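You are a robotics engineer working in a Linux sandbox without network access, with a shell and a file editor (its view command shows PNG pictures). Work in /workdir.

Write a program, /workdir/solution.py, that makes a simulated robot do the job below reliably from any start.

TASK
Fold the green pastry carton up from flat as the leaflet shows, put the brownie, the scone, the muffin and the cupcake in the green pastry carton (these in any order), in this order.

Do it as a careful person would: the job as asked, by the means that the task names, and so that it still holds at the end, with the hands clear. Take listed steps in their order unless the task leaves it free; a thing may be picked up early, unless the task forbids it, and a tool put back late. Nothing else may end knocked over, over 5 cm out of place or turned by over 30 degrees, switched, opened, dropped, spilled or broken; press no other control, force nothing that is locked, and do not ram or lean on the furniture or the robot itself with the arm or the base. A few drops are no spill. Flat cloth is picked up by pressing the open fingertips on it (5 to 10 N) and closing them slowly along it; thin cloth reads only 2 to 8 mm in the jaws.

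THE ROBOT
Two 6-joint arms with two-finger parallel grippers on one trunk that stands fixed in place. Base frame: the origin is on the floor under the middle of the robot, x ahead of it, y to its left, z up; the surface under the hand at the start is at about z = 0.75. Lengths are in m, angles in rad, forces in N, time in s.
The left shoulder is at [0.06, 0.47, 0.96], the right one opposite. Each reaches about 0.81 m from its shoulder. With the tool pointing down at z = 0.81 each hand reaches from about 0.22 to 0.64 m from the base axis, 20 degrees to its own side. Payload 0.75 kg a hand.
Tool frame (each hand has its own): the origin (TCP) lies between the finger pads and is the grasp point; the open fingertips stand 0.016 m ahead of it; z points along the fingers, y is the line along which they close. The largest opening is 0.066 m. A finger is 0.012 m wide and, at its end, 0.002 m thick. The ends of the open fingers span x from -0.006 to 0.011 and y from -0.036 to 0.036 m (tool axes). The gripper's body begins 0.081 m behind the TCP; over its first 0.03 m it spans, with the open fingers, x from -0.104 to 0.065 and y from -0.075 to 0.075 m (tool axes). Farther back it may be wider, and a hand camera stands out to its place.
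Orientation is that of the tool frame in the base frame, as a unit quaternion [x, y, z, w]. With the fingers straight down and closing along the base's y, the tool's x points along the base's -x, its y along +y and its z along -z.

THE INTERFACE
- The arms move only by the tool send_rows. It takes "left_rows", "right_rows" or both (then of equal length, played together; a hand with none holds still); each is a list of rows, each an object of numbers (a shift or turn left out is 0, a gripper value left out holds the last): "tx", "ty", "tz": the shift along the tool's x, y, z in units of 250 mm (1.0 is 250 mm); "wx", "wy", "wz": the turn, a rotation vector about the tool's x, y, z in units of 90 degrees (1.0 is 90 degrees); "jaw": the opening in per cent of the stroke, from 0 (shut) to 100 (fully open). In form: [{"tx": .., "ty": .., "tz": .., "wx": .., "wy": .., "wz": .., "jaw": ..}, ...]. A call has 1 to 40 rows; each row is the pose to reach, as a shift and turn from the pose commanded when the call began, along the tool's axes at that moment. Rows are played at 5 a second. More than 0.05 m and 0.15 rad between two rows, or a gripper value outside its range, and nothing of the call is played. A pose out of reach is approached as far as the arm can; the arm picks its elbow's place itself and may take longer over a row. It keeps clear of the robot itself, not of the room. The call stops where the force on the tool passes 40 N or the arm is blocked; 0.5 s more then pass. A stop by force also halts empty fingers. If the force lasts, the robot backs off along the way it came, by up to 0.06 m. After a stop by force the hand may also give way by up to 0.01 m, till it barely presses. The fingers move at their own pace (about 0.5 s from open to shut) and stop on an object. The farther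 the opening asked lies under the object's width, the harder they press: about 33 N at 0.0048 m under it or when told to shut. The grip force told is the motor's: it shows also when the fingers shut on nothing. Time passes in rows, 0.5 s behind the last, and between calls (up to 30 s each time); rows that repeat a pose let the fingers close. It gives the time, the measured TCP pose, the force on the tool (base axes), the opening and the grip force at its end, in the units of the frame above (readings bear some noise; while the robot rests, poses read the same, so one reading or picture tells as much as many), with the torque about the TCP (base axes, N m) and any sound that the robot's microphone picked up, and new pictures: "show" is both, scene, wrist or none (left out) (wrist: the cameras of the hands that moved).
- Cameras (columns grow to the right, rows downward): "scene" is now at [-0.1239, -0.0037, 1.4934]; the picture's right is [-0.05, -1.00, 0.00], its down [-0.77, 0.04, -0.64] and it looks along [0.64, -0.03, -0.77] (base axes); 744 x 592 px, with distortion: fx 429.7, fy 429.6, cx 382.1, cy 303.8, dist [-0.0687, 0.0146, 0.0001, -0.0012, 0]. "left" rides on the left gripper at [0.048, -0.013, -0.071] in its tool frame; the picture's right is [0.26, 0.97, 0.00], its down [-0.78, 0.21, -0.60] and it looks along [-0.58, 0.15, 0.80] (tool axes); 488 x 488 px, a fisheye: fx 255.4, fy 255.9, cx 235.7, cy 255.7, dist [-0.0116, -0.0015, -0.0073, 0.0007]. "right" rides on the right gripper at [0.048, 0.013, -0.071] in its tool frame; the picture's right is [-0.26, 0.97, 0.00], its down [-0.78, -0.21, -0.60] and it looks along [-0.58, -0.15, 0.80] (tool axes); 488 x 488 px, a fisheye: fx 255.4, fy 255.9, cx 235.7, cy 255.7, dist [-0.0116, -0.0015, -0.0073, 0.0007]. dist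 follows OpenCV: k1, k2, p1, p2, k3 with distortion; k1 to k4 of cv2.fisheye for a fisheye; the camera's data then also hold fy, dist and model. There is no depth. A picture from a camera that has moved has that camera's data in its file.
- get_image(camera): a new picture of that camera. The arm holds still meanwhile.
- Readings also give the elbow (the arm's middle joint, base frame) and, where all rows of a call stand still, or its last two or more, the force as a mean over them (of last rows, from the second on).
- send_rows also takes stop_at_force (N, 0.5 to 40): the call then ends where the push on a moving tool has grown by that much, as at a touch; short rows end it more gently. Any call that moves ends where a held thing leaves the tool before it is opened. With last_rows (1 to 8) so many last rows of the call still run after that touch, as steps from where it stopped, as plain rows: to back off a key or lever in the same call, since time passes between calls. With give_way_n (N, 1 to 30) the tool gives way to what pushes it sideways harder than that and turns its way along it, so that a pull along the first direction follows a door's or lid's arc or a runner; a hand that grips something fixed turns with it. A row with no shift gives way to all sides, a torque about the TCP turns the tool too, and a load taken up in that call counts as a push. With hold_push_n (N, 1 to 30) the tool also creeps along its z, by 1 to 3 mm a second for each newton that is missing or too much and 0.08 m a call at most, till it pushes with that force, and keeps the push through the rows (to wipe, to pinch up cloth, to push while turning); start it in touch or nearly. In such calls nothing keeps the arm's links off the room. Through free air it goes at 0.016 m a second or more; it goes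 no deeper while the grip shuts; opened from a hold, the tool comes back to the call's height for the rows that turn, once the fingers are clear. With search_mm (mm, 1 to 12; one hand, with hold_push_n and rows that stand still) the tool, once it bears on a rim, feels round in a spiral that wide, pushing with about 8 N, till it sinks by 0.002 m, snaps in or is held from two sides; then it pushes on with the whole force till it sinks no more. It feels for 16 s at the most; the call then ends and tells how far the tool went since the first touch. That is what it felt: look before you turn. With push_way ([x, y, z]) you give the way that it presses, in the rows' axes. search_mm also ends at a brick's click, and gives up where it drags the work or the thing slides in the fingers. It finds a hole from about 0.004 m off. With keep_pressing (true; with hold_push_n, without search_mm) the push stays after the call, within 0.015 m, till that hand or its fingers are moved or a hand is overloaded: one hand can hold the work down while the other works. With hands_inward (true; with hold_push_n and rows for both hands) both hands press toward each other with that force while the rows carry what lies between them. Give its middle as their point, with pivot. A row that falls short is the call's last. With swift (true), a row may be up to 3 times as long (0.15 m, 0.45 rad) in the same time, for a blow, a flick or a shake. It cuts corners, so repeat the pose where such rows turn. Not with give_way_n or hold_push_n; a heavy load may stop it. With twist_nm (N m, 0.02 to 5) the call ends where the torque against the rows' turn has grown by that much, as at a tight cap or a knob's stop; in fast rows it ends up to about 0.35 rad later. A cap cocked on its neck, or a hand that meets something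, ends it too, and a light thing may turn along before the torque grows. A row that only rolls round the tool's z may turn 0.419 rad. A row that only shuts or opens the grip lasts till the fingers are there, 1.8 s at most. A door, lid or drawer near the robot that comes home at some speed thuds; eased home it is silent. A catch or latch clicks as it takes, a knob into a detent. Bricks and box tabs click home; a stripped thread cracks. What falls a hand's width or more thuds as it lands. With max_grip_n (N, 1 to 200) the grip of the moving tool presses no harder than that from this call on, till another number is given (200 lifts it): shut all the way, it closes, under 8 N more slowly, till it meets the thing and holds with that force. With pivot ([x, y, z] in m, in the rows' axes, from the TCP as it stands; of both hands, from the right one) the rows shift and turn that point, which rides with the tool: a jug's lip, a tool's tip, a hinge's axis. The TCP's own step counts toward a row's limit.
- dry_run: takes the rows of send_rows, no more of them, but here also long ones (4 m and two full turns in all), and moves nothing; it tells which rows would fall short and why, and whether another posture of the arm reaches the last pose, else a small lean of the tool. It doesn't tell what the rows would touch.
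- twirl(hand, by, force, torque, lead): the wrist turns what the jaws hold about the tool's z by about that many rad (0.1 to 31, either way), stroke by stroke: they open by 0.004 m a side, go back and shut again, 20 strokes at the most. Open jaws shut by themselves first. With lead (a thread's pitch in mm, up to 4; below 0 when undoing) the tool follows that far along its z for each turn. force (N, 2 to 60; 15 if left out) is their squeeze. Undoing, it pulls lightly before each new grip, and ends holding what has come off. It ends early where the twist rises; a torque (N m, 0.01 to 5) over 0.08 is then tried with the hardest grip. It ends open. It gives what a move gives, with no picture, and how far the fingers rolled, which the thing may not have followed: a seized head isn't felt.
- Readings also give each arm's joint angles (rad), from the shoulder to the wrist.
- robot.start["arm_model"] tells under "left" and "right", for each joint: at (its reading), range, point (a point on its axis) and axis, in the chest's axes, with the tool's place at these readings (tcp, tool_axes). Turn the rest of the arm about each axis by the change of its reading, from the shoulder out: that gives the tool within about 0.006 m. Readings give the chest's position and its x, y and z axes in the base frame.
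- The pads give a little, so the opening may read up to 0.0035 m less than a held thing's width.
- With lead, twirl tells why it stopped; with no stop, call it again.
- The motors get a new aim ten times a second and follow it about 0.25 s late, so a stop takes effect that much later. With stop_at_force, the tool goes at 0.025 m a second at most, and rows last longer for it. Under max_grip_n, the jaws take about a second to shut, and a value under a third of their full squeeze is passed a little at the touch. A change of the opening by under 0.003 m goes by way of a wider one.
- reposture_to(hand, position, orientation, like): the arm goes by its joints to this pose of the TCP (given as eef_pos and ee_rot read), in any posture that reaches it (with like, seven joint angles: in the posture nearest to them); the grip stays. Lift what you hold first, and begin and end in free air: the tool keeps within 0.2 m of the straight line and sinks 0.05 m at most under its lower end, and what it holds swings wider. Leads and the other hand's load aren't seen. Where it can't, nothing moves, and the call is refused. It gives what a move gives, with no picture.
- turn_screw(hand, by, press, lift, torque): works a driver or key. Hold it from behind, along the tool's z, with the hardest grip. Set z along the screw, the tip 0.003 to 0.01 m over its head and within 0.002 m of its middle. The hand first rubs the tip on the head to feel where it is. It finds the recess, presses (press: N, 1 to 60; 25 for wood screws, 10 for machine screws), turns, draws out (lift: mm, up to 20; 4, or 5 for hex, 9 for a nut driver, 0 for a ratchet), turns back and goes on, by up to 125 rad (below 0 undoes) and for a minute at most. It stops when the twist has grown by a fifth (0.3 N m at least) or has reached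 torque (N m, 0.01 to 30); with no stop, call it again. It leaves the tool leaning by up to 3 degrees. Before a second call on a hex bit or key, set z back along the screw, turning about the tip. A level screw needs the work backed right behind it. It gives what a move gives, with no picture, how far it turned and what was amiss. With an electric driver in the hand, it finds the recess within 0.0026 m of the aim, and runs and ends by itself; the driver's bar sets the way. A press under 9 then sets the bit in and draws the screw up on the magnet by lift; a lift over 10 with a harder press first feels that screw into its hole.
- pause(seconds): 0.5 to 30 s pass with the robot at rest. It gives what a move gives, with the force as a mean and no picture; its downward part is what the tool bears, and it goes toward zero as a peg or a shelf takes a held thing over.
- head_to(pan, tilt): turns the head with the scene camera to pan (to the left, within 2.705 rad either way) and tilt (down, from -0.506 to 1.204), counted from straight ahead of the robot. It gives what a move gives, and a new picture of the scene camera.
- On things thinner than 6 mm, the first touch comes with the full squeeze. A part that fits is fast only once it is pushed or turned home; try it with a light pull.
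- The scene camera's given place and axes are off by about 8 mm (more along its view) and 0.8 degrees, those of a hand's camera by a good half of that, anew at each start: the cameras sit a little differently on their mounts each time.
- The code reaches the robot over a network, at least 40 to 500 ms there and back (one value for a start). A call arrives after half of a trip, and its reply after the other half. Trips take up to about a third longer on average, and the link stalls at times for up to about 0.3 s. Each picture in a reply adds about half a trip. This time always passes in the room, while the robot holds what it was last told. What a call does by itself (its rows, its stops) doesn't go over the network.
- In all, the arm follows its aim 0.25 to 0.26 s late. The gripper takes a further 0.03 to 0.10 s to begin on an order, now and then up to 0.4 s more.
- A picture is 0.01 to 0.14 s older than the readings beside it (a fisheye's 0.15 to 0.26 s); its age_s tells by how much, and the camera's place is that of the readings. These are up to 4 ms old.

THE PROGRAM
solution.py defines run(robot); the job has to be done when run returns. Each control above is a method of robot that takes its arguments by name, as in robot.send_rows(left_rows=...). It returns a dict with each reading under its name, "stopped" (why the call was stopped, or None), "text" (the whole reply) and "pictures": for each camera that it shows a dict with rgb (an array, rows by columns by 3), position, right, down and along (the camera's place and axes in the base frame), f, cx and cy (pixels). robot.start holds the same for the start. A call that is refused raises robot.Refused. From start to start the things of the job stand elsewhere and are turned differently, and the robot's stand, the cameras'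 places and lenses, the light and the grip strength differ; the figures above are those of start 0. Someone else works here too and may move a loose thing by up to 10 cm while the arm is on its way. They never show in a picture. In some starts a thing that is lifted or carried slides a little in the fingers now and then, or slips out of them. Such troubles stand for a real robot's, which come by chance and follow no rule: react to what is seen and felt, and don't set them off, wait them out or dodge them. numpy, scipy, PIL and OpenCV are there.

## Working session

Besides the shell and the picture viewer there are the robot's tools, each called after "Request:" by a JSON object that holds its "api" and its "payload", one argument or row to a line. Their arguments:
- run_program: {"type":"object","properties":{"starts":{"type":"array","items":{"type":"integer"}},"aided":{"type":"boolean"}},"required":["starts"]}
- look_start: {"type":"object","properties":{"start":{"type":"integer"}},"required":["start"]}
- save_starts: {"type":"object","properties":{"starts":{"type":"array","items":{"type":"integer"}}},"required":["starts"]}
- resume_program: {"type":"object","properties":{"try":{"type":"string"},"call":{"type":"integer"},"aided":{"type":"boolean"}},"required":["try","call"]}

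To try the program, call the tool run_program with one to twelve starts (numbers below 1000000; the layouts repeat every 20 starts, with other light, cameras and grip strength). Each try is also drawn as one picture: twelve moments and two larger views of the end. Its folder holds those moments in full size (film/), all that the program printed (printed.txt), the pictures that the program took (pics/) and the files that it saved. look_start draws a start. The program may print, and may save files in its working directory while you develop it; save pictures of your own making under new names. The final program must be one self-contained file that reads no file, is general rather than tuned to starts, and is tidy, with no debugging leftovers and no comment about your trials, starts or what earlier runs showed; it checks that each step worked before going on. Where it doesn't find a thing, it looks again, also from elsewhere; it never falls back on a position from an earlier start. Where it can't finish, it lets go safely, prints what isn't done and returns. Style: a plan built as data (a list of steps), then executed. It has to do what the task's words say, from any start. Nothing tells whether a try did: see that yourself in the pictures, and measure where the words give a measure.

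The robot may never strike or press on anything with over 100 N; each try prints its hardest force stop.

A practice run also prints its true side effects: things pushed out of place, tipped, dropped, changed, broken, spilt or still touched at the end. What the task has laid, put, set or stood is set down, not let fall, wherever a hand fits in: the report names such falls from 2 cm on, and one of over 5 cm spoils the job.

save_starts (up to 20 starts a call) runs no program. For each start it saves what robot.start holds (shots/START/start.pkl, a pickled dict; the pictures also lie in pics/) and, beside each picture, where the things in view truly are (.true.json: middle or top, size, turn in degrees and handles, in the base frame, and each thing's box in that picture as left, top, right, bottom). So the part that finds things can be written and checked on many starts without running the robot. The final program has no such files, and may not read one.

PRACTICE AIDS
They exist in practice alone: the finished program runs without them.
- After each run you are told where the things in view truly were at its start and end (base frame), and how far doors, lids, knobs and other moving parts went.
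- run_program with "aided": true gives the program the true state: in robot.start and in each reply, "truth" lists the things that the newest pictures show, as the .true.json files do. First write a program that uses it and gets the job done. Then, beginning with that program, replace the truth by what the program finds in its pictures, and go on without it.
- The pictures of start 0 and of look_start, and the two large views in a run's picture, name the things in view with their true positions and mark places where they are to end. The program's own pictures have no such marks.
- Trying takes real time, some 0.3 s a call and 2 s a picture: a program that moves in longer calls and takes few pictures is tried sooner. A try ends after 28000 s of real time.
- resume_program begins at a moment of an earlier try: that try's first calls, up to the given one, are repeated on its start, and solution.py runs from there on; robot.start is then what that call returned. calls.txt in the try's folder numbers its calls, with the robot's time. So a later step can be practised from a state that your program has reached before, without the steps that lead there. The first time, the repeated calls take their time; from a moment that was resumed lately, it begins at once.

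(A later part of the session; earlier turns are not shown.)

```bash
cd /workdir; cat src/dev.py; cat src/x3.py; ls runs/067_start102* | head -30; ls runs/067_start102*/pics | tail -20; grep -n "WALL\b\|WALL_HINGE\|OUTER_HINGE" src/c_carton.py | head -5; python3 t31.py | tail -70
```

```text
# ---- development aids
import builtins, pickle, time, traceback, os
np.set_printoptions(suppress=True, linewidth=200, precision=1)
LOG = open('log.txt', 'w'); FINE = open('fine.txt', 'w')
def log(*a): builtins.print(*a, file=LOG, flush=True); fine(*a)
def fine(*a): builtins.print(*a, file=FINE, flush=True)
def things(r): return {x['name'].replace('green pastry ', ''): x for x in (r.get('truth') or [])}
def true_name(key):
    fb = {1: 'back', -1: 'front'}; lr = {1: 'left', -1: 'right'}
    if key[0] == 'wall': return 'carton %s wall' % fb[key[1]]
    if key[0] == 'ear': return 'carton %s %s ear' % (lr[key[2]], fb[key[1]])
    return 'carton %s %s' % (lr[key[1]], {'outer': 'outer wall', 'top': 'wall top', 'inner': 'inner wall'}[key[0]])
def true_frame(T):
    c = T.get('carton')
    if c is None: return None
    P, Q = [vec(0, 0)], [np.array(c['centre'][:2]) * 1e3]; yaws = [wrap(c['yaw'] + 90, 180)]
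    for key, p in ((('wall', 1), (61, 0)), (('wall', -1), (-61, 0)), (('outer', 1), (0, 100.8)), (('outer', -1), (0, -100.8))):
        t = T.get(true_name(key))
        if t: P.append(vec(*p)); Q.append(np.array(t['pivot'][:2]) * 1e3); yaws.append(wrap(atan2(t['axis'][1], t['axis'][0]) + 90 * (key[0] == 'wall'), 180))
    P, Q = np.array(P), np.array(Q)
    f = least_squares(lambda x: np.r_[((P @ turn(UP, x[2])[:2, :2].T + x[:2] - Q) / 0.3).ravel(), (np.array(yaws[:2]) - x[2]) / 0.3], [*Q[0], yaws[0]])
    return Frame(*f.x)
def show_angles(a):
    g = lambda *k: '/'.join('?' if a.get(x) is None else '%.0f' % a[x] for x in k)
    return 'W %s L e%s o%s R e%s o%s' % (g(('wall', 1), ('wall', -1)), *[s for sv in (1, -1) for s in (g(('ear', 1, sv), ('ear', -1, sv)), g(('outer', sv), ('top', sv), ('inner', sv)))])
class Spy:
    """wraps the robot: counts calls, logs"""
    def __init__(s, robot):
        s.robot = robot; s.start = robot.start; s.Refused = robot.Refused; s.calls = 0; s.last = robot.start; s.truth = things(robot.start); s.fresh = s.truth; s.t0 = time.time(); s.job = None; s.map = None
    def angles(s, T=None):
        T = s.fresh if T is None else T
        return {k: T[true_name(k)]['now'] for k in PANELS if true_name(k) in T}
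    def frame(s):
        f = true_frame(s.fresh)
        if f is None or s.map is None: return f
        t0, c0 = s.map
        return Frame(*c0.to_base(t0.from_base(f.origin))[:2], f.yaw + c0.yaw - t0.yaw)
    def __getattr__(s, name):
        def call(**k):
            s.calls += 1
            try: r = getattr(s.robot, name)(**k)
            except s.Refused as e: log('REFUSED', name, str(e)[:300]); raise
            if 'time_s' in r: s.last = r
            s.fresh = things(r); s.truth.update(s.fresh)
            extra = [l for l in r['text'].split('\n') if not (l.startswith(('left_', 'right_', 'time_s', 'chest', 'head', 'truth', 'stops so far')) or 'joints allow' in l)]
            if extra: (log if 'heard' in str(extra) or 'reach' in str(extra) else fine)('  TEXT #%d' % s.calls, [e[:160] for e in extra])
            j = s.job
            side = 'right' if 'right_rows' in k else 'left'
            if j and j.carton and name == 'send_rows':
                arm = j.arms[side]; old = arm.reply; arm.reply = r
                p, R = arm.pose(j.carton); w = arm.width; f = s.frame()
                d = '' if f is None else 'c%.0f,%.0f,%.0f' % (*j.carton.from_base(f.origin)[:2], f.yaw - j.carton.yaw)
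                fine('   #%d n%d t%.0f' % (s.calls, len(k[side + '_rows']), r['time_s']), p - R[:, 1] * w / 2, p + R[:, 1] * w / 2, 'w%.1f g%.0f F%s' % (w, r[side + '_gripper_force'], ','.join('%.0f' % x for x in arm.force)), show_angles(s.angles()), d)
                arm.reply = old
            return r
        return call
def brief(stroke):
    if isinstance(stroke, Lever): return 'Lever(%.0f,%.0f az%.0f gap%.0f a%.0f r%.0f f%s p%.0f)' % (*stroke.hinge, stroke.azimuth, stroke.gap, stroke.angle, stroke.roll_to, stroke.fold_to and round(stroke.fold_to), stroke.pitch)
    if hasattr(stroke, 'target'): return '%s(%.0f,%.0f,%.0f %s)' % (type(stroke).__name__, stroke.target.x, stroke.target.y, stroke.target.yaw, getattr(stroke, 'su', ''))
    return type(stroke).__name__
_perform = Job.perform
def perform(job, stroke):
    log(' #%d t%.0f' % (job.robot.calls, job.robot.last['time_s']), brief(stroke), 'slack %.0f' % job.slack(stroke))
    job.last_stroke = brief(stroke)
    return _perform(job, stroke)
_init = Halt.__init__
def halt_init(self, *a): _init(self, *a); log('  HALT', str(a[0])[:60])
Halt.__init__ = halt_init
Job.perform = perform
def save_state(job, tag, **more):
    spy = job.robot
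    state = dict(calls=spy.calls, carton=(job.carton.x, job.carton.y, job.carton.yaw), angles=dict(job.angles), room=(job.room.back, job.room.left, job.room.right, job.room.near), head=job.head, head_shift=job.head_shift, pastries={n: (p.frame and (p.frame.x, p.frame.y, p.frame.yaw), p.foot) for n, p in job.pastries.items()},
                 arms={k: {n: getattr(a, n) for n in ('offsets', 'tip', 'mount', 'bias', 'drift', 'aim', 'jaw', 'command', 'shift', 'calibrated')} for k, a in job.arms.items()},
                 map=spy.map and [(f.x, f.y, f.yaw) for f in spy.map], truth=spy.fresh, known=dict(spy.truth), stroke=getattr(job, 'last_stroke', None), **more)
    pickle.dump(state, open('%s_%04d.pkl' % (tag, spy.calls), 'wb'))
_glance = Job.glance
def glance(job, su, sv, height):
    spy = job.robot; before = dict(carton=(job.carton.x, job.carton.y, job.carton.yaw), angles=dict(job.angles))
    fit = _glance(job, su, sv, height)
    f, true, seen = spy.frame(), spy.angles(), dict(zip(PANELS, fit.angles))
    note = 'fit%.2f' % fit.share
    if f is not None:
        d = fit.carton.from_base(f.origin)
        if np.abs(d).max() > 2: note += ' OFF%.0f,%.0f' % (d[0], d[1])
    for k, a in true.items():
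        if k[0] in ('wall', 'outer') and abs(a - seen[k]) > 4 or k[0] == 'ear' and abs(a - seen[k]) > 8 and a < 85: note += ' %s%s=%.0f' % (k[0][0].upper(), ''.join('%+d' % i for i in k[1:]), a)
        if k[0] == 'inner' and ('top', k[1]) in true and abs(crease_of(true, k[1]) - crease_of(seen, k[1])) > 11: note += ' C%+d=%.0f' % (k[1], crease_of(true, k[1]))
    log('    at %.0f,%.0f,%.0f' % (fit.carton.x, fit.carton.y, fit.carton.yaw), show_angles(seen), note)
    old = job.carton, job.angles; job.carton, job.angles = fit.carton, seen
    save_state(job, 'look', picture=job.arm.reply['pictures']['left'], joints=job.arm.joints, side=(su, sv), before=before, **(dict(true_carton=(f.x, f.y, f.yaw), true_angles={**seen, **true}) if f else {}))
    job.carton, job.angles = old
    return fit
Job.glance = glance
def true_rel(job, name):
    T = job.robot.truth; f = true_frame(T)
    if f is None or name not in T: return ''
    t = T[name]; return 'true%s %s foot%.0f tilt%s' % ('' if name in job.robot.fresh else '?', f.from_base(np.array(t['centre']) * 1e3)[:2].round(), t['foot_top_z'][0] * 1e3 - TABLE, t.get('tilt'))
def spied(owner, name, note, tag=None):
    inner = getattr(owner, name) if owner else globals()[name]
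    def outer(*a, **k):
        try: r = inner(*a, **k)
        except Halt: r = 'HALT'; raise
        finally:
            job = JOBS[0]
            try:
                log(' #%d t%.0f' % (job.robot.calls, job.robot.last['time_s']), name, note(job, locals().get('r'), *a))
                if tag and len(a) > 1 and isinstance(a[1], Arm): save_state(job, tag, picture=a[1].reply['pictures'][a[1].side], joints=a[1].joints, hand=a[1].side, name=getattr(a[2], 'name', None), width=a[1].width)
                elif tag: save_state(job, tag)
            except Exception: log(traceback.format_exc())
        return r
    setattr(owner, name, outer) if owner else globals().update({name: outer})
JOBS = []
def rel(job, p): return '%s %s %s' % (p.name, p.frame and job.carton.from_base(p.frame.origin)[:2].round(), true_rel(job, p.name))
def one_dec(r): return round(r, 1) if isinstance(r, float) else r
spied(Job, 'find_close', lambda j, r, _, arm, p: '%s %s %s' % (arm.side, one_dec(r), rel(j, p)), 'close')
spied(Job, 'find_carton_past', lambda j, r, _, arm, p: '%s w%.1f g%.1f' % (one_dec(r), arm.width, arm.squeeze), 'past')
spied(Job, 'find_pastries', lambda j, r, _: '%s carton %.0f,%.0f,%.0f ' % (r, j.carton.x, j.carton.y, j.carton.yaw) + '; '.join(rel(j, p) for p in j.pastries.values()), 'scene')
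spied(Job, 'calibrate', lambda j, r, _, arm, *a: '%s %s %s at %s' % (arm.side, arm.offsets / DEG, arm.mount[:3], r and vec(r.x, r.y, r.yaw)))
spied(None, 'take', lambda j, r, arm, p, yaw, lean, lift: '%s %s yaw%.0f lean%d w%.1f g%.1f' % (r or '', arm.side, yaw, lean, arm.width, arm.squeeze))
spied(None, 'set_down', lambda j, r, arm, p, yaw, lean: '%s yaw%.0f at %s' % (r, yaw, j.carton.from_base(p.frame.origin)[:2]))
for name_ in ('sight_blank', 'sight_finished'):
    def wrap_(inner):
        def outer(*a):
            fit = inner(*a); fine('   sight %.2f' % fit.share); SHARES.append(round(fit.share * 100)); return fit
        return outer
    globals()[name_] = wrap_(globals()[name_])
SHARES = []
def dev_run(robot, steps, job=None):
    spy = job.robot if job else Spy(robot)
    job = spy.job = job or Job(spy); JOBS.append(job)
    for step in steps:
        log('==', step.text, '#%d t%.0f real %.0f' % (spy.calls, spy.last['time_s'], time.time() - spy.t0))
        try: step.carry_out(job)
        except (Unfinished, Halt) as e: log('FAILED', repr(e)); break
        except Exception: log(traceback.format_exc()); break
        if SHARES: log('  shares', *SHARES); SHARES.clear()
        if isinstance(step, Survey):
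            f = true_frame(spy.fresh)
            if f: spy.map = (f, job.carton)
            log('  cal', job.arm.offsets / DEG, job.arm.mount[:3], 'carton %.1f %.1f %.1f' % (job.carton.x, job.carton.y, job.carton.yaw), f and 'true %.1f %.1f %.1f' % (f.x, f.y, f.yaw), 'room %.0f %.0f %.0f %.0f' % (job.room.back, job.room.left, job.room.right, job.room.near))
    log('end #%d t%.0f real %.0f' % (spy.calls, spy.last['time_s'], time.time() - spy.t0))
def resumed(robot):
    import base64
    s = pickle.loads(base64.b64decode(STATE)); spy = Spy(robot); spy.calls = s['calls']; job = spy.job = Job(spy)
    spy.truth.update(s['known']); spy.fresh = s['truth']
    spy.map = s['map'] and tuple(Frame(*f) for f in s['map'])
    job.carton, job.angles, job.room, job.viewed = Frame(*s['carton']), s['angles'], Room(*s['room']), s.get('side')
    job.flat = {k for k in job.flat if job.angles[k] < 5}
    job.head, job.head_shift, job.arm.calibrated = s.get('head', (0.0, 0.7)), s.get('head_shift', vec(12, 23, 0, 0, 0, 0)), True
    for n, (f, foot) in s.get('pastries', {}).items(): job.pastries[n].frame, job.pastries[n].foot = f and Frame(*f), foot
    for k, a in s['arms'].items():
        for n, v in a.items(): setattr(job.arms[k], n, v)
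    return job
def go_on(robot, steps): dev_run(robot, steps, resumed(robot))
def run(robot): dev_run(robot, PLAN)
calls.txt
close_0419.pkl
close_0433.pkl
close_0435.pkl
close_0449.pkl
close_0451.pkl
close_0465.pkl
close_0466.pkl
close_0480.pkl
film
film.png
fine.txt
log.txt
look_0016.pkl
look_0020.pkl
look_0027.pkl
look_0035.pkl
look_0043.pkl
look_0052.pkl
look_0057.pkl
look_0068.pkl
look_0073.pkl
look_0081.pkl
look_0082.pkl
look_0089.pkl
look_0094.pkl
look_0101.pkl
look_0108.pkl
look_0113.pkl
look_0121.pkl
491_left.json
491_left.png
497_left.json
497_left.png
506_left.json
506_left.png
508_right.json
508_right.png
514_right.json
514_right.png
522_right.json
522_right.png
523_right.json
523_right.png
529_right.json
529_right.png
538_right.json
538_right.png
540_scene.json
540_scene.png
6:WALL_HINGE, EAR_HINGE, OUTER_HINGE = 61.0, 98.5, 100.8
7:WALL, OUTER, TOP, INNER = 42.2, 42.2, 4.6, 40.7
22:        panels["wall", su] = Panel(None, vec(su * WALL_HINGE, 0, CARD / 2), -su * EY, su * EX,
23:                                   trapezium(EAR_HINGE, EAR_HINGE, WALL - 0.5), "ffcf")
31:        panels["outer", sv] = Panel(None, vec(0, sv * OUTER_HINGE, CARD / 2), sv * EX, sv * EY,
066_start20    r cupcake lean 0  inhand read   2.3 true   2.3 dz -0.4 | descent u err [-0.9 -1.2 -1.4 -2.1 -2.1 -2.3 -2. ] | final err [0. 0.] seen [ 2. -1.]
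066_start20    r muffin  lean 0  inhand read   1.6 true  -0.4 dz -1.8 | descent u err [-0.1 -1.   0.4  0.4  0.6  0.6  1.1] | final err [ 5. -2.] seen [ 4. -2.]
066_start20    r scone   lean 0  inhand read   1.5 true   1.5 dz -1.5 | descent u err [-3.5 -0.6 -1.9 -2.2 -2.1 -2.1 -2.1] | final err [ 0. -2.] seen [ 3. -2.]
066_start20    r brownie lean 0  inhand read   2.2 true   1.5 dz -2.2 | descent u err [-2.9 -2.2 -1.1 -0.1 -0.3 -0.4 -0.2] | final err [ 6. -3.] seen [ 6. -3.]
066_start28    l cupcake lean30  inhand read  -1.1 true  -4.0 dz  3.5 | descent u err [4.3 1.3 1.8 0.9 1.1 1.5 1.4] | final err [ 2. -1.] seen [0. 0.]
066_start28    l muffin  lean16  inhand read  -0.3 true  -3.0 dz -3.5 | descent u err [ 1.7  0.6  1.5 -1.2 -0.6 -0.5 -0.3] | final err [-2. -1.] seen [0. 0.]
066_start28    r scone   lean23  inhand read   0.2 true  -1.0 dz  0.2 | descent u err [-0.9 -2.5 -1.7  0.8  0.1 -0.3  0.2] | final err [ 1. -3.] seen [ 3. -1.]
066_start28    r brownie lean 8  inhand read  -1.2 true  -1.3 dz -2.8 | descent u err [-1.4 -1.7 -2.  -1.8 -2.  -2.  -3. ] | final err [-2.  1.] seen [0. 0.]
066_start33    l cupcake lean 8  inhand read   4.1 true   5.1 dz -2.4 | descent u err [-3.1 -1.6 -1.3 -1.6  0.4  0.4  1.3] | final err [12.  2.] seen [3. 1.]
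066_start33    l muffin  lean30  inhand read   2.1 true   0.3 dz -4.0 | descent u err [-1.7 -1.  -1.3 -0.9  0.2 -0.9 -0.4] | final err [2. 1.] seen [5. 1.]
066_start33    r scone   lean 0  inhand read   0.3 true  -0.4 dz  0.2 | descent u err [-4.2 -4.  -5.4 -3.4 -2.6 -2.4 -2.1] | final err [-3. -2.] seen [-1. -1.]
066_start33    r brownie lean 0  inhand read   0.3 true  -0.5 dz -0.9 | descent u err [-2.6 -2.9 -1.5 -1.  -1.  -1.  -1. ] | final err [ 0. -1.] seen [ 1. -1.]
067_start102   r cupcake lean23  inhand read   4.3 true   1.2 dz -2.7 | descent u err [-1.7 -1.2 -2.  -0.8 -0.2  0.2  0.1] | final err [5. 1.] seen [2. 0.]
067_start102   l muffin  lean16  inhand read   1.5 true   1.5 dz -2.4 | descent u err [0.4 0.7 1.5 0.8 1.5 1.4 1.4] | final err [2. 0.] seen [ 2. -2.]
067_start102   r scone   lean 0  inhand read  -0.2 true  -4.8 dz -1.2 | descent u err [-0.1 -0.4 -0.6  1.   1.8  1.8  1.8] | final err [2. 1.] seen [1. 1.]
067_start102   r brownie lean 0  inhand read   2.0 true   1.0 dz -2.8 | descent u err [-0.1 -0.5 -0.2 -0.8 -0.4 -0.4 -0.6] | final err [-1.  0.] seen [0. 0.]
067_start104   l cupcake lean16  inhand read  -0.6 true  -2.7 dz  3.1 | descent u err [0.2 1.6 1.7 0.4 0.6 0.6 1.1] | final err [ 1. -1.] seen [0. 1.]
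067_start104   l muffin  lean 8  inhand read   0.6 true   0.6 dz -2.1 | descent u err [-0.2  0.1  0.2  0.5  0.8  1.   0.1] | final err [7. 2.] seen [3. 0.]
067_start104   r scone   lean 0  inhand read   2.1 true   3.4 dz -0.9 | descent u err [-0.3 -1.1 -2.7  0.1  0.1  0.1  0. ] | final err [1. 1.] seen [4. 1.]
067_start104   r brownie lean 0  inhand read  -0.5 true  -2.3 dz -1.4 | descent u err [ 0.8 -0.8 -0.1 -0.1  1.2  1.8  1.9] | final err [ 3. -2.] seen [ 4. -1.]
067_start105   r cupcake lean 0  inhand read   2.7 true   9.1 dz -1.9 | descent u err [-1.9  0.2 -0.3 -0.6 -0.6 -1.1 -1.2] | final err [ 2. -2.] seen [ 2. -1.]
067_start105   r muffin  lean 0  inhand read   2.7 true   4.8 dz -0.1 | descent u err [-3.8 -0.6  0.4 -0.2  0.2  0.1  1.1] | final err [ 7. -2.] seen [ 4. -1.]
067_start105   r scone   lean 8  inhand read   1.2 true   2.5 dz -1.7 | descent u err [-2.3 -1.2 -1.  -3.2 -3.2 -3.  -3.1] | final err [0. 0.] seen [0. 1.]
067_start105   r brownie lean 0  inhand read   0.4 true   3.3 dz -0.9 | descent u err [-2.7 -1.9 -1.4 -2.7 -2.6 -3.4 -3.3] | final err [-2. -2.] seen [ 0. -1.]
067_start106   l cupcake lean16  inhand read   0.6 true  -1.0 dz -3.6 | descent u err [-1.3 -0.4 -0.7  0.2 -0.1 -0.  -0.8] | final err [0. 0.] seen [-1.  1.]
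067_start106   l muffin  lean 8  inhand read   1.5 true   1.6 dz -1.9 | descent u err [-0.3  0.1  1.   0.4 -0.4  0.   0.2] | final err [1. 0.] seen [1. 0.]
067_start106   r scone   lean 0  inhand read   2.6 true   0.4 dz -0.9 | descent u err [-1.2 -1.8 -1.1 -1.4 -1.8 -1.6 -0.9] | final err [-1.  1.] seen [0. 1.]
067_start106   r brownie lean 8  inhand read  -0.2 true  -1.2 dz  0.3 | descent u err [-1.4 -0.8 -1.3 -0.9 -1.2 -1.3 -1.5] | final err [-1. -1.] seen [0. 0.]
067_start112   r cupcake lean 0  inhand read   1.2 true  -2.1 dz -1.5 | descent u err [-1.4 -1.1 -1.7 -0.9 -0.7  0.2 -0.3] | final err [-1.  2.] seen [-1.  1.]
067_start112   r muffin  lean 0  inhand read  -0.5 true   0.2 dz -0.9 | descent u err [-1.6 -2.8 -2.  -1.7 -0.5 -0.4 -0.2] | final err [3. 3.] seen [1. 4.]
067_start112   r scone   lean16  inhand read  -0.2 true  -0.2 dz -0.8 | descent u err [-0.2 -1.3 -1.7 -1.  -0.3 -0.6 -1. ] | final err [-2.  2.] seen [-1.  3.]
067_start112   r brownie lean 8  inhand read   1.8 true   2.4 dz -2.7 | descent u err [ 1.1  0.6  1.2  1.4  0.1 -0.2  0.1] | final err [2. 1.] seen [5. 1.]
067_start115   l cupcake lean30  inhand read   1.0 true   4.0 dz  1.2 | descent u err [-3.1 -2.7 -2.3 -1.1 -0.4  0.1  0.6] | final err [6. 3.] seen [5. 2.]
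067_start115   l muffin  lean23  inhand read   1.0 true  -3.1 dz -1.6 | descent u err [-1.2 -0.9 -0.3  0.8  1.2  1.   0.8] | final err [2. 3.] seen [4. 0.]
067_start115   r scone   lean16  inhand read   0.9 true  -4.6 dz -1.3 | descent u err [-0.1 -2.9 -2.  -0.9  0.7  1.3  0.9] | final err [ 6. -1.] seen [6. 0.]
067_start115   r brownie lean 0  inhand read   2.3 true   5.5 dz -4.2 | descent u err [-0.1  0.2  0.2 -0.1  0.1 -0.1 -0.1] | final err [-1.  0.] seen [-1.  0.]
067_start116   r cupcake lean 0  inhand read   2.6 true   4.0 dz -1.7 | descent u err [-0.8  0.3 -1.3  0.1  0.1  0.1  0.2] | final err [0. 2.] seen [1. 3.]
067_start116   r muffin  lean 0  inhand read   0.0 true  -0.6 dz -0.8 | descent u err [-0.7 -1.8 -1.4 -0.2 -0.4 -0.1 -0.4] | final err [0. 3.] seen [-2.  2.]
067_start116   r scone   lean 0  inhand read   1.9 true   0.6 dz -2.4 | descent u err [-0.6 -0.4 -1.6 -1.2 -1.4 -1.1 -1.4] | final err [-2.  3.] seen [-2.  4.]
067_start116   r brownie lean 0  inhand read   0.4 true  -2.9 dz -1.2 | descent u err [ 0.1  0.1 -0.4 -0.1 -0.1 -0.4 -0.2] | final err [0. 2.] seen [-2.  1.]
067_start119   r cupcake lean 0  inhand read   1.6 true   5.3 dz -0.6 | descent u err [-1.2 -0.4 -0.7 -0.9 -0.5 -0.9 -0.4] | final err [ 2. -1.] seen [ 3. -1.]
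067_start119   r muffin  lean 0  inhand read   3.5 true   4.9 dz -1.8 | descent u err [ 1.3 -0.3 -0.3 -0.6 -0.5 -0.4 -0.6] | final err [ 4. -1.] seen [3. 0.]
067_start119   r scone   lean 0  inhand read   1.6 true   2.8 dz -1.1 | descent u err [-0.6 -0.9  0.1 -0.6 -0.9 -1.5 -1.2] | final err [ 2. -1.] seen [ 3. -1.]
067_start119   r brownie lean 8  inhand read   1.7 true   4.8 dz -1.0 | descent u err [ 0.2  0.8  0.3  0.  -0.3 -0.1 -1.2] | final err [ 4. -1.] seen [7. 0.]
[ 7.2  1.2  0.9 -0.3  1.6] [9.6 1.3 3.  1.2 3. ]
resid 0.7613828558034565 2.235215928307204 1.1055533727088362 3.0744436675071456
```

```bash
cd /workdir; cat src/b_arm.py; cat t30.py; cat lib.py
```

```text
# --------------------------------------------------------------------- arm

Way = namedtuple("Way", "place axes gap push at", defaults=(None, 0.0, None))
Way.__doc__ = "Point midway between the fingertips, tool axes, opening, and a downward push (N) at a point."


class Halt(Exception):
    """A move ended early or could not be made."""


class Arm:
    """Moves the true fingertips, allowing for joint offsets, joint friction and joint softness."""

    SLACK = vec(5.5, 9.5, 7.5, 2.5, 2.0, 4.0) * 1e-3
    STIFFNESS = vec(55, 240, 227, 10.4, 40, 11) * 1e3

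    def __init__(self, robot, side):
        self.robot, self.side, self.reply = robot, side, robot.start
        self.offsets, self.mount, self.tip = np.zeros(6), np.zeros(6), TIP.copy()
        self.bias, self.drift = np.zeros(6), np.zeros(6)
        self.shift = np.zeros(3)  # from where a thing is taken to be to where this arm finds it
        self.heard, self.holding, self.calibrated = "", False, False
        self.resume()

    def resume(self):
        """Goes on from where the arm stands, as the robot does after a stop."""
        self.aim, self.jaw = self.joints, None
        self.command = (np.asarray(self.reply[self.side + "_eef_pos"], float) * 1000,
                        Rotation.from_quat(self.reply[self.side + "_ee_rot"]).as_matrix())
        self.drift = np.zeros(6)

    @property
    def joints(self):
        q, mirror = self.reply[self.side + "_joint angles"], -SIDE[self.side]
        return vec(mirror * q[0], q[1], q[3], mirror * q[4], q[5], mirror * q[6])

    @property
    def width(self):
        return self.reply[self.side + "_width"] * 1000

    @property
    def squeeze(self):
        return self.reply[self.side + "_gripper_force"]

    @property
    def force(self):
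        return np.asarray(self.reply[self.side + "_contact_force"], float)

    def pose(self, frame, joints=None):
        """Fingertips and tool axes in a frame, as read or at the given joint readings."""
        tcp, axes = chain(self.side, (self.joints if joints is None else joints) + self.offsets)[:2]
        return frame.from_base(tcp + axes @ self.tip - self.shift), frame.axes.T @ axes

    def lower_finger(self, frame):
        """The lower of the two fingertips, and the direction from it to the other."""
        place, axes = self.pose(frame)
        across = axes[:, 1] * (1 if axes[2, 1] >= 0 else -1)
        return place - across * self.width / 2, across

    def touches(self, frame, height):
        """Corrects the fingers' length, now that the lower one is known to stand at a height."""
        error = self.lower_finger(frame)[0][2] - height
        if abs(error) < 6:
            self.tip[2] = np.clip(self.tip[2] + 0.7 * error, TIP[2] - 6, TIP[2] + 6)

    def goal(self, frame):
        return self.pose(frame, self.aim)

    def joints_for(self, frame, way):
        axes = frame.axes @ way.axes
        q = solve(self.side, frame.to_base(way.place) + self.shift - axes @ self.tip, axes)
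        return None if q is None else q - self.offsets

    def leeway(self, frame, way):
        """By how much a low way is within reach, also from above, and clear of the robot's stand."""
        q = self.joints_for(frame, way)
        if q is None or abs(q[5]) > 2.85:
            return -math.inf
        tcp, axes, points, _ = chain(self.side, q)
        span = max(np.linalg.norm(points[-1] + UP * rise - points[0]) for rise in (0, 60))
        return min(602 - span, (q[4] / DEG - 13) * 3, (tcp + axes @ TIP)[0] - stand_off(axes))

    def view(self, picture, joints, offsets=None, mount=None):
        """A picture of the hand's camera, placed by the calibrated arm."""
        offsets = self.offsets if offsets is None else offsets
        mount = self.mount if mount is None else mount
        told = View(picture)
        read_tcp, read_axes = chain(self.side, joints)[:2]
        tcp, axes = chain(self.side, joints + offsets)[:2]
        seat = read_axes.T @ (told.place - read_tcp) + mount[:3]
        return View(picture, tcp + axes @ seat - self.shift, axes @ spin(mount[3:]) @ read_axes.T @ told.axes)

    def _commands(self, frame, ways):
        """The poses to command so that the arm goes through the ways and presses as they ask."""
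        aim, drift, commands = self.aim, self.drift, []
        for way in ways:
            q = self.joints_for(frame, way)
            if q is None:
                raise Halt("out of reach")
            drift, aim = np.clip(drift + (q - aim) / 0.002, -1, 1), q
            share = 1 - 0.55 * min(1, abs(way.push) / 12)
            q = q - self.bias + drift * self.SLACK * vec(1, share, share, 1, 1, 1)
            if way.push:
                points, axes = chain(self.side, aim + self.offsets)[2:]
                at = frame.to_base(way.place if way.at is None else way.at)
                q = q - way.push * np.cross(axes, at - points)[:, 2] / self.STIFFNESS
            commands.append(chain(self.side, q)[:2])
        return commands, aim, drift

    def _row(self, pose, gap):
        place, axes = self.command
        values = [*axes.T @ (pose[0] - place) / 250, *spin_of(axes.T @ pose[1]) / (math.pi / 2)]
        row = dict(zip(("tx", "ty", "tz", "wx", "wy", "wz"), map(float, values)))
        if gap is not None:
            jaw = float(np.clip(gap / STROKE * 100, 0, 100))
            jaw = 0.0 if jaw < 4.9 else jaw
            if self.jaw is None or abs(jaw - self.jaw) >= 4.9:
                self.jaw = jaw
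            row["jaw"] = self.jaw
        return row

    def follow(self, frame, ways, grip=None, show=None, swift=False, **options):
        """Plays the ways, one row each. Raises Halt where the robot stops."""
        commands, aim, drift = self._commands(frame, ways)
        scale = 3 if swift else 1
        steps, last = [], self.command
        for index, (pose, way) in enumerate(zip(commands, ways)):
            steps += [(part, way.gap, index) for part in between(last, pose, 46 * scale, 0.14 * scale)]
            last = pose
        if grip is not None:
            options["max_grip_n"] = grip
        if swift:
            options["swift"] = True
        for first in range(0, len(steps), 40):
            part = steps[first:first + 40]
            if show and first + 40 >= len(steps):
                options["show"] = show
            options[self.side + "_rows"] = [self._row(pose, gap) for pose, gap, _ in part]
            try:
                self.reply = self.robot.send_rows(**options)
            except self.robot.Refused as refusal:
                raise Halt(str(refusal))
            text = self.reply["text"]
            self.heard += " ".join(re.findall(r"heard: (.*)", text)) + " "
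            stop = self.reply["stopped"] or "".join(re.findall(r"out of reach.*", text))
            if stop:
                self.resume()
                row = re.search(r"row (\d+)", stop)
                done = part[min(int(row.group(1)), len(part)) - 1][2] if row else 0
                if "left the tool" in stop and not self.holding and all(way.push < 5 for way in ways):
                    return self.follow(frame, ways[done:], grip, show, swift)
                raise Halt(stop)
            self.command = part[-1][0]
        self.aim, self.drift = aim, drift

    def move(self, frame, place, axes=None, gap=None, step=35, hold=0, learn=True, **options):
        """Goes in a straight line, and learns how far off the joints come to rest."""
        start = self.goal(frame)
        poses = between(start, (np.asarray(place, float), start[1] if axes is None else axes), step, 0.13)
        self.follow(frame, [Way(*pose, gap) for pose in poses + poses[-1:] * hold], **options)
        if learn:
            self.learn()

    def hurry(self, frame, way, hold=0, **options):
        """Goes through free air, swiftly if the hand is empty, by way of the wrist's own range of turn."""
        start, end = self.aim, self.joints_for(frame, way)
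        if end is None:
            raise Halt("out of reach")
        first = self.goal(frame)[0]
        length = max(np.linalg.norm(way.place - first) / 70, np.abs(end - start).max() / 0.36)
        count = 2 + math.ceil(length * (3.5 if self.holding else 1))
        ways = []
        for k in np.sin(np.arange(1, count + 1) / count * math.pi / 2):
            curved = Way(*self.pose(frame, start + (end - start) * k), way.gap)
            straight = curved._replace(place=first + (way.place - first) * k)
            ways.append(curved if self.joints_for(frame, straight) is None else straight)
        self.follow(frame, ways + ways[-1:] * hold, swift=not self.holding, **options)
        self.learn()

    def learn(self):
        self.bias = self.bias + 0.6 * (self.joints - self.aim)

    def reposture(self, frame, way):
        """Goes by the joints, which also makes the commanded pose known exactly."""
        q = self.joints_for(frame, way)
        if q is None:
            raise Halt("out of reach")
        tcp, axes = chain(self.side, q)[:2]
        mirror = -SIDE[self.side]
        like = [mirror * q[0], q[1], 0.0, q[2], mirror * q[3], q[4], mirror * q[5]]
        try:
            self.reply = self.robot.reposture_to(
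                hand=self.side, position=list(map(float, tcp / 1000)), like=list(map(float, like)),
                orientation=list(map(float, Rotation.from_matrix(axes).as_quat())))
        except self.robot.Refused as refusal:
            raise Halt(str(refusal))
        self.resume()
        if self.reply["stopped"]:
            raise Halt(self.reply["stopped"])
        self.aim, self.command, self.bias = q, (tcp, axes), np.zeros(6)

exec(open('solution.py').read())
import json
from PIL import Image
np.set_printoptions(suppress=True,precision=1)
def pic(s,n,cam='left'):
    d=json.load(open('runs/068_start%d/pics/%d_%s.json'%(s,n,cam))); d['rgb']=np.array(Image.open('runs/068_start%d/pics/%d_%s.png'%(s,n,cam)).convert('RGB')); return d
h=19.5
top=[(-h,-h,13),(-h,h,13),(h,h,13),(h,-h,13)]; bot=[(-h,-h,-13),(-h,h,-13)]
if __name__=='__main__':
  for s,n,C,P,Q in [(203,484,(286,199),bot+top,[(201,170),(288,192),(188,211),(293,235),(253,295),(178,279)]),(211,540,(285,158),bot+top,[(209,157),(300,183),(194,205),(305,232),(261,286),(187,268)]),
    (203,492,(286,199),top,[(213,125),(290,147),(273,220),(191,201)]),(211,548,(285,158),top,[(218,105),(300,130),(273,186),(204,167)])]:
    p=pic(s,n); v=View(p); c=Cues(p,'left').hide_front(v,190)
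    cv2.fillConvexPoly(c.clear,cv2.convexHull(np.int32(Q)),0)
    fit=sight_finished(v,c,Frame(*C)); P=np.array(P,float)
    f=least_squares(lambda x:(fit.view.project(fit.carton.to_base(P@spin(x[3:]*DEG).T+x[:3]))-Q).ravel(),[30,42,60,0,0,0])
    print(s,n,'share %.2f'%fit.share,'cam',fit.carton.from_base(fit.view.place),'brownie',f.x,'rms %.1f'%np.sqrt(2*f.cost/len(P)))
import pickle,glob,json,time,sys
for f in ('a_core','b_arm','c_carton','d_vision','d_wtrack','d_xpastry','e_room','f_strokes','f_xpack','g_job'): exec(open(f'/workdir/src/{f}.py').read())
np.set_printoptions(suppress=True,linewidth=220)
class Rb:
    def __init__(s,r): s.start=r
def things(r): return {x['name'].replace('green pastry ', ''): x for x in (r.get('truth') or [])}
```

```bash
cd /workdir; cat t8.py; ls runs/067_start102/*.pkl | grep -v look; grep -n "take\|set_down\|find_c" runs/067_start102/log.txt; sed -n 1,200p src/d_vision.py | grep -n "class \|def " 
```

```text
exec(open('lib.py').read())
for s in range(0,20):
    r=pickle.load(open('shots/%d/start.pkl'%s,'rb'))
    t=json.load(open('shots/%d/pics/000_scene.true.json'%s)); t=t if isinstance(t,list) else t['things']; T={x['name']:x for x in t}
    pic=r['pictures']['scene']; v=View(pic); c=Cues(pic); px=T['scone']['centre'][0]*1e3+T['cupcake']['centre'][0]*1e3; E=441 if px<700 else 495 if px<800 else 546
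    t0=time.time(); F=spot_all(v,c,PASTRIES,Room(E,600,0)); D={n:vec(f.frame.x,f.frame.y)-np.array(T[n]['centre'][:2])*1e3 for n,f in F.items()}; m=np.median(list(D.values()),0)
    print(s,m.round(),' '.join('%s %.0f,%.0f s%.2f r%.2f'%(n[0],*(D[n]-m),F[n].score,F[n].red) for n in sorted(F)),'yaw%.0f t%.1f'%(wrap(F['brownie'].frame.yaw-T['brownie']['yaw'],90),time.time()-t0))
arm=Arm(Rb(r),'right'); arm.offsets,arm.mount,*c=pickle.load(open('/tmp/rcal.pkl','rb')); C=Frame(*c); Tc=Frame(260.3,-18,-1)
P=dict(brownie=(363,-296),scone=(276,-274),muffin=(299,-187),cupcake=(386,-209))
for f in sorted(glob.glob('runs/060_start0/hover_*.pkl')):
    s=pickle.load(open(f,'rb')); v=arm.view(s['picture'],s['joints']); c=Cues(s['picture'],'right'); o=''; im=tints(v,c,Frame(330,-240))
    for p in PASTRIES:
        q=C.to_base(Tc.from_base(vec(*P[p.name],754))); S=spot(v,c,im,p,Frame(q[0]+10,q[1]-10),30); o+=' %s %.0f,%.0f s%.2f r%.2f'%(p.name[0],S.frame.x-q[0],S.frame.y-q[1],S.score,S.red)+(' y%.0f'%wrap(S.frame.yaw+15.7,90))*p.square
    print(o)
runs/067_start102/close_0419.pkl
runs/067_start102/close_0433.pkl
runs/067_start102/close_0435.pkl
runs/067_start102/close_0449.pkl
runs/067_start102/close_0451.pkl
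runs/067_start102/close_0465.pkl
runs/067_start102/close_0466.pkl
runs/067_start102/close_0480.pkl
runs/067_start102/past_0425.pkl
runs/067_start102/past_0441.pkl
runs/067_start102/past_0457.pkl
runs/067_start102/past_0472.pkl
runs/067_start102/scene_0401.pkl
runs/067_start102/scene_0482.pkl
146: #419 t1138 find_close right 3.2 cupcake [  70. -189.] true [  64. -188.] foot4 tilt0
147: #424 t1150 take  right yaw50 lean23 w34.6 g4.6
148: #425 t1154 find_carton_past 2.4 w34.6 g4.4
149: #433 t1167 set_down True yaw11 at [-24.  42.]
150: #433 t1167 find_close right 2.5 cupcake [-22.  42.] true [-19.  43.] foot2 tilt0
153: #435 t1175 find_close left 3.6 muffin [ -29. -169.] true [ -23. -168.] foot4 tilt0
154: #440 t1186 take  left yaw-79 lean16 w36.0 g4.2
155: #441 t1190 find_carton_past 1.6 w36.0 g3.8
156: #449 t1205 set_down True yaw-10 at [29. 42.]
157: #449 t1205 find_close left 2.9 muffin [31. 40.] true [31. 42.] foot2 tilt0
160: #451 t1211 find_close right 8.3 scone [ -39. -255.] true [ -45. -255.] foot4 tilt0
161: #456 t1221 take  right yaw40 lean0 w37.4 g5.1
162: #457 t1225 find_carton_past 2.5 w37.4 g5.0
163: #465 t1240 set_down True yaw1 at [ 29. -42.]
164: #465 t1240 find_close right 1.8 scone [ 30. -41.] true [ 31. -41.] foot2 tilt0
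167: #466 t1242 find_close right 7.6 brownie [  43. -275.] true [  43. -276.] foot4 tilt0
168: #471 t1253 take  right yaw80 lean0 w36.5 g4.8
169: #472 t1258 find_carton_past 0.9 w36.5 g5.0
170: #480 t1271 set_down True yaw1 at [-24. -42.]
171: #480 t1271 find_close right 0.0 brownie [-24. -42.] true [-25. -42.] foot2 tilt0
9:class Cues:
12:    def __init__(self, picture, side=None):
31:    def hide_front(self, view, front):
37:    def hide(self, view, points):
41:    def seen(self, view, pixels):
45:def outline_points(outline, sides, step):
59:def blank_edges():
70:def image_normals(view, points, outward, tangent):
80:def peak_offsets(scores, offsets):
89:def settle(residuals, state, start, spread, tolerance, rounds=3):
103:def table_map(view, image, around, half, cell, height=CARD):
110:def find_blank(view, cues, around, reach, turns):
129:def place_camera(view, cues, blank, spread=(30, 0.1), reaches=(14, 10, 6, 4, 2.5, 2)):
155:def sight_blank(view, cues, around):
165:def fit_arm(arm, sightings, carton):
169:    def misfit(x, split):
```

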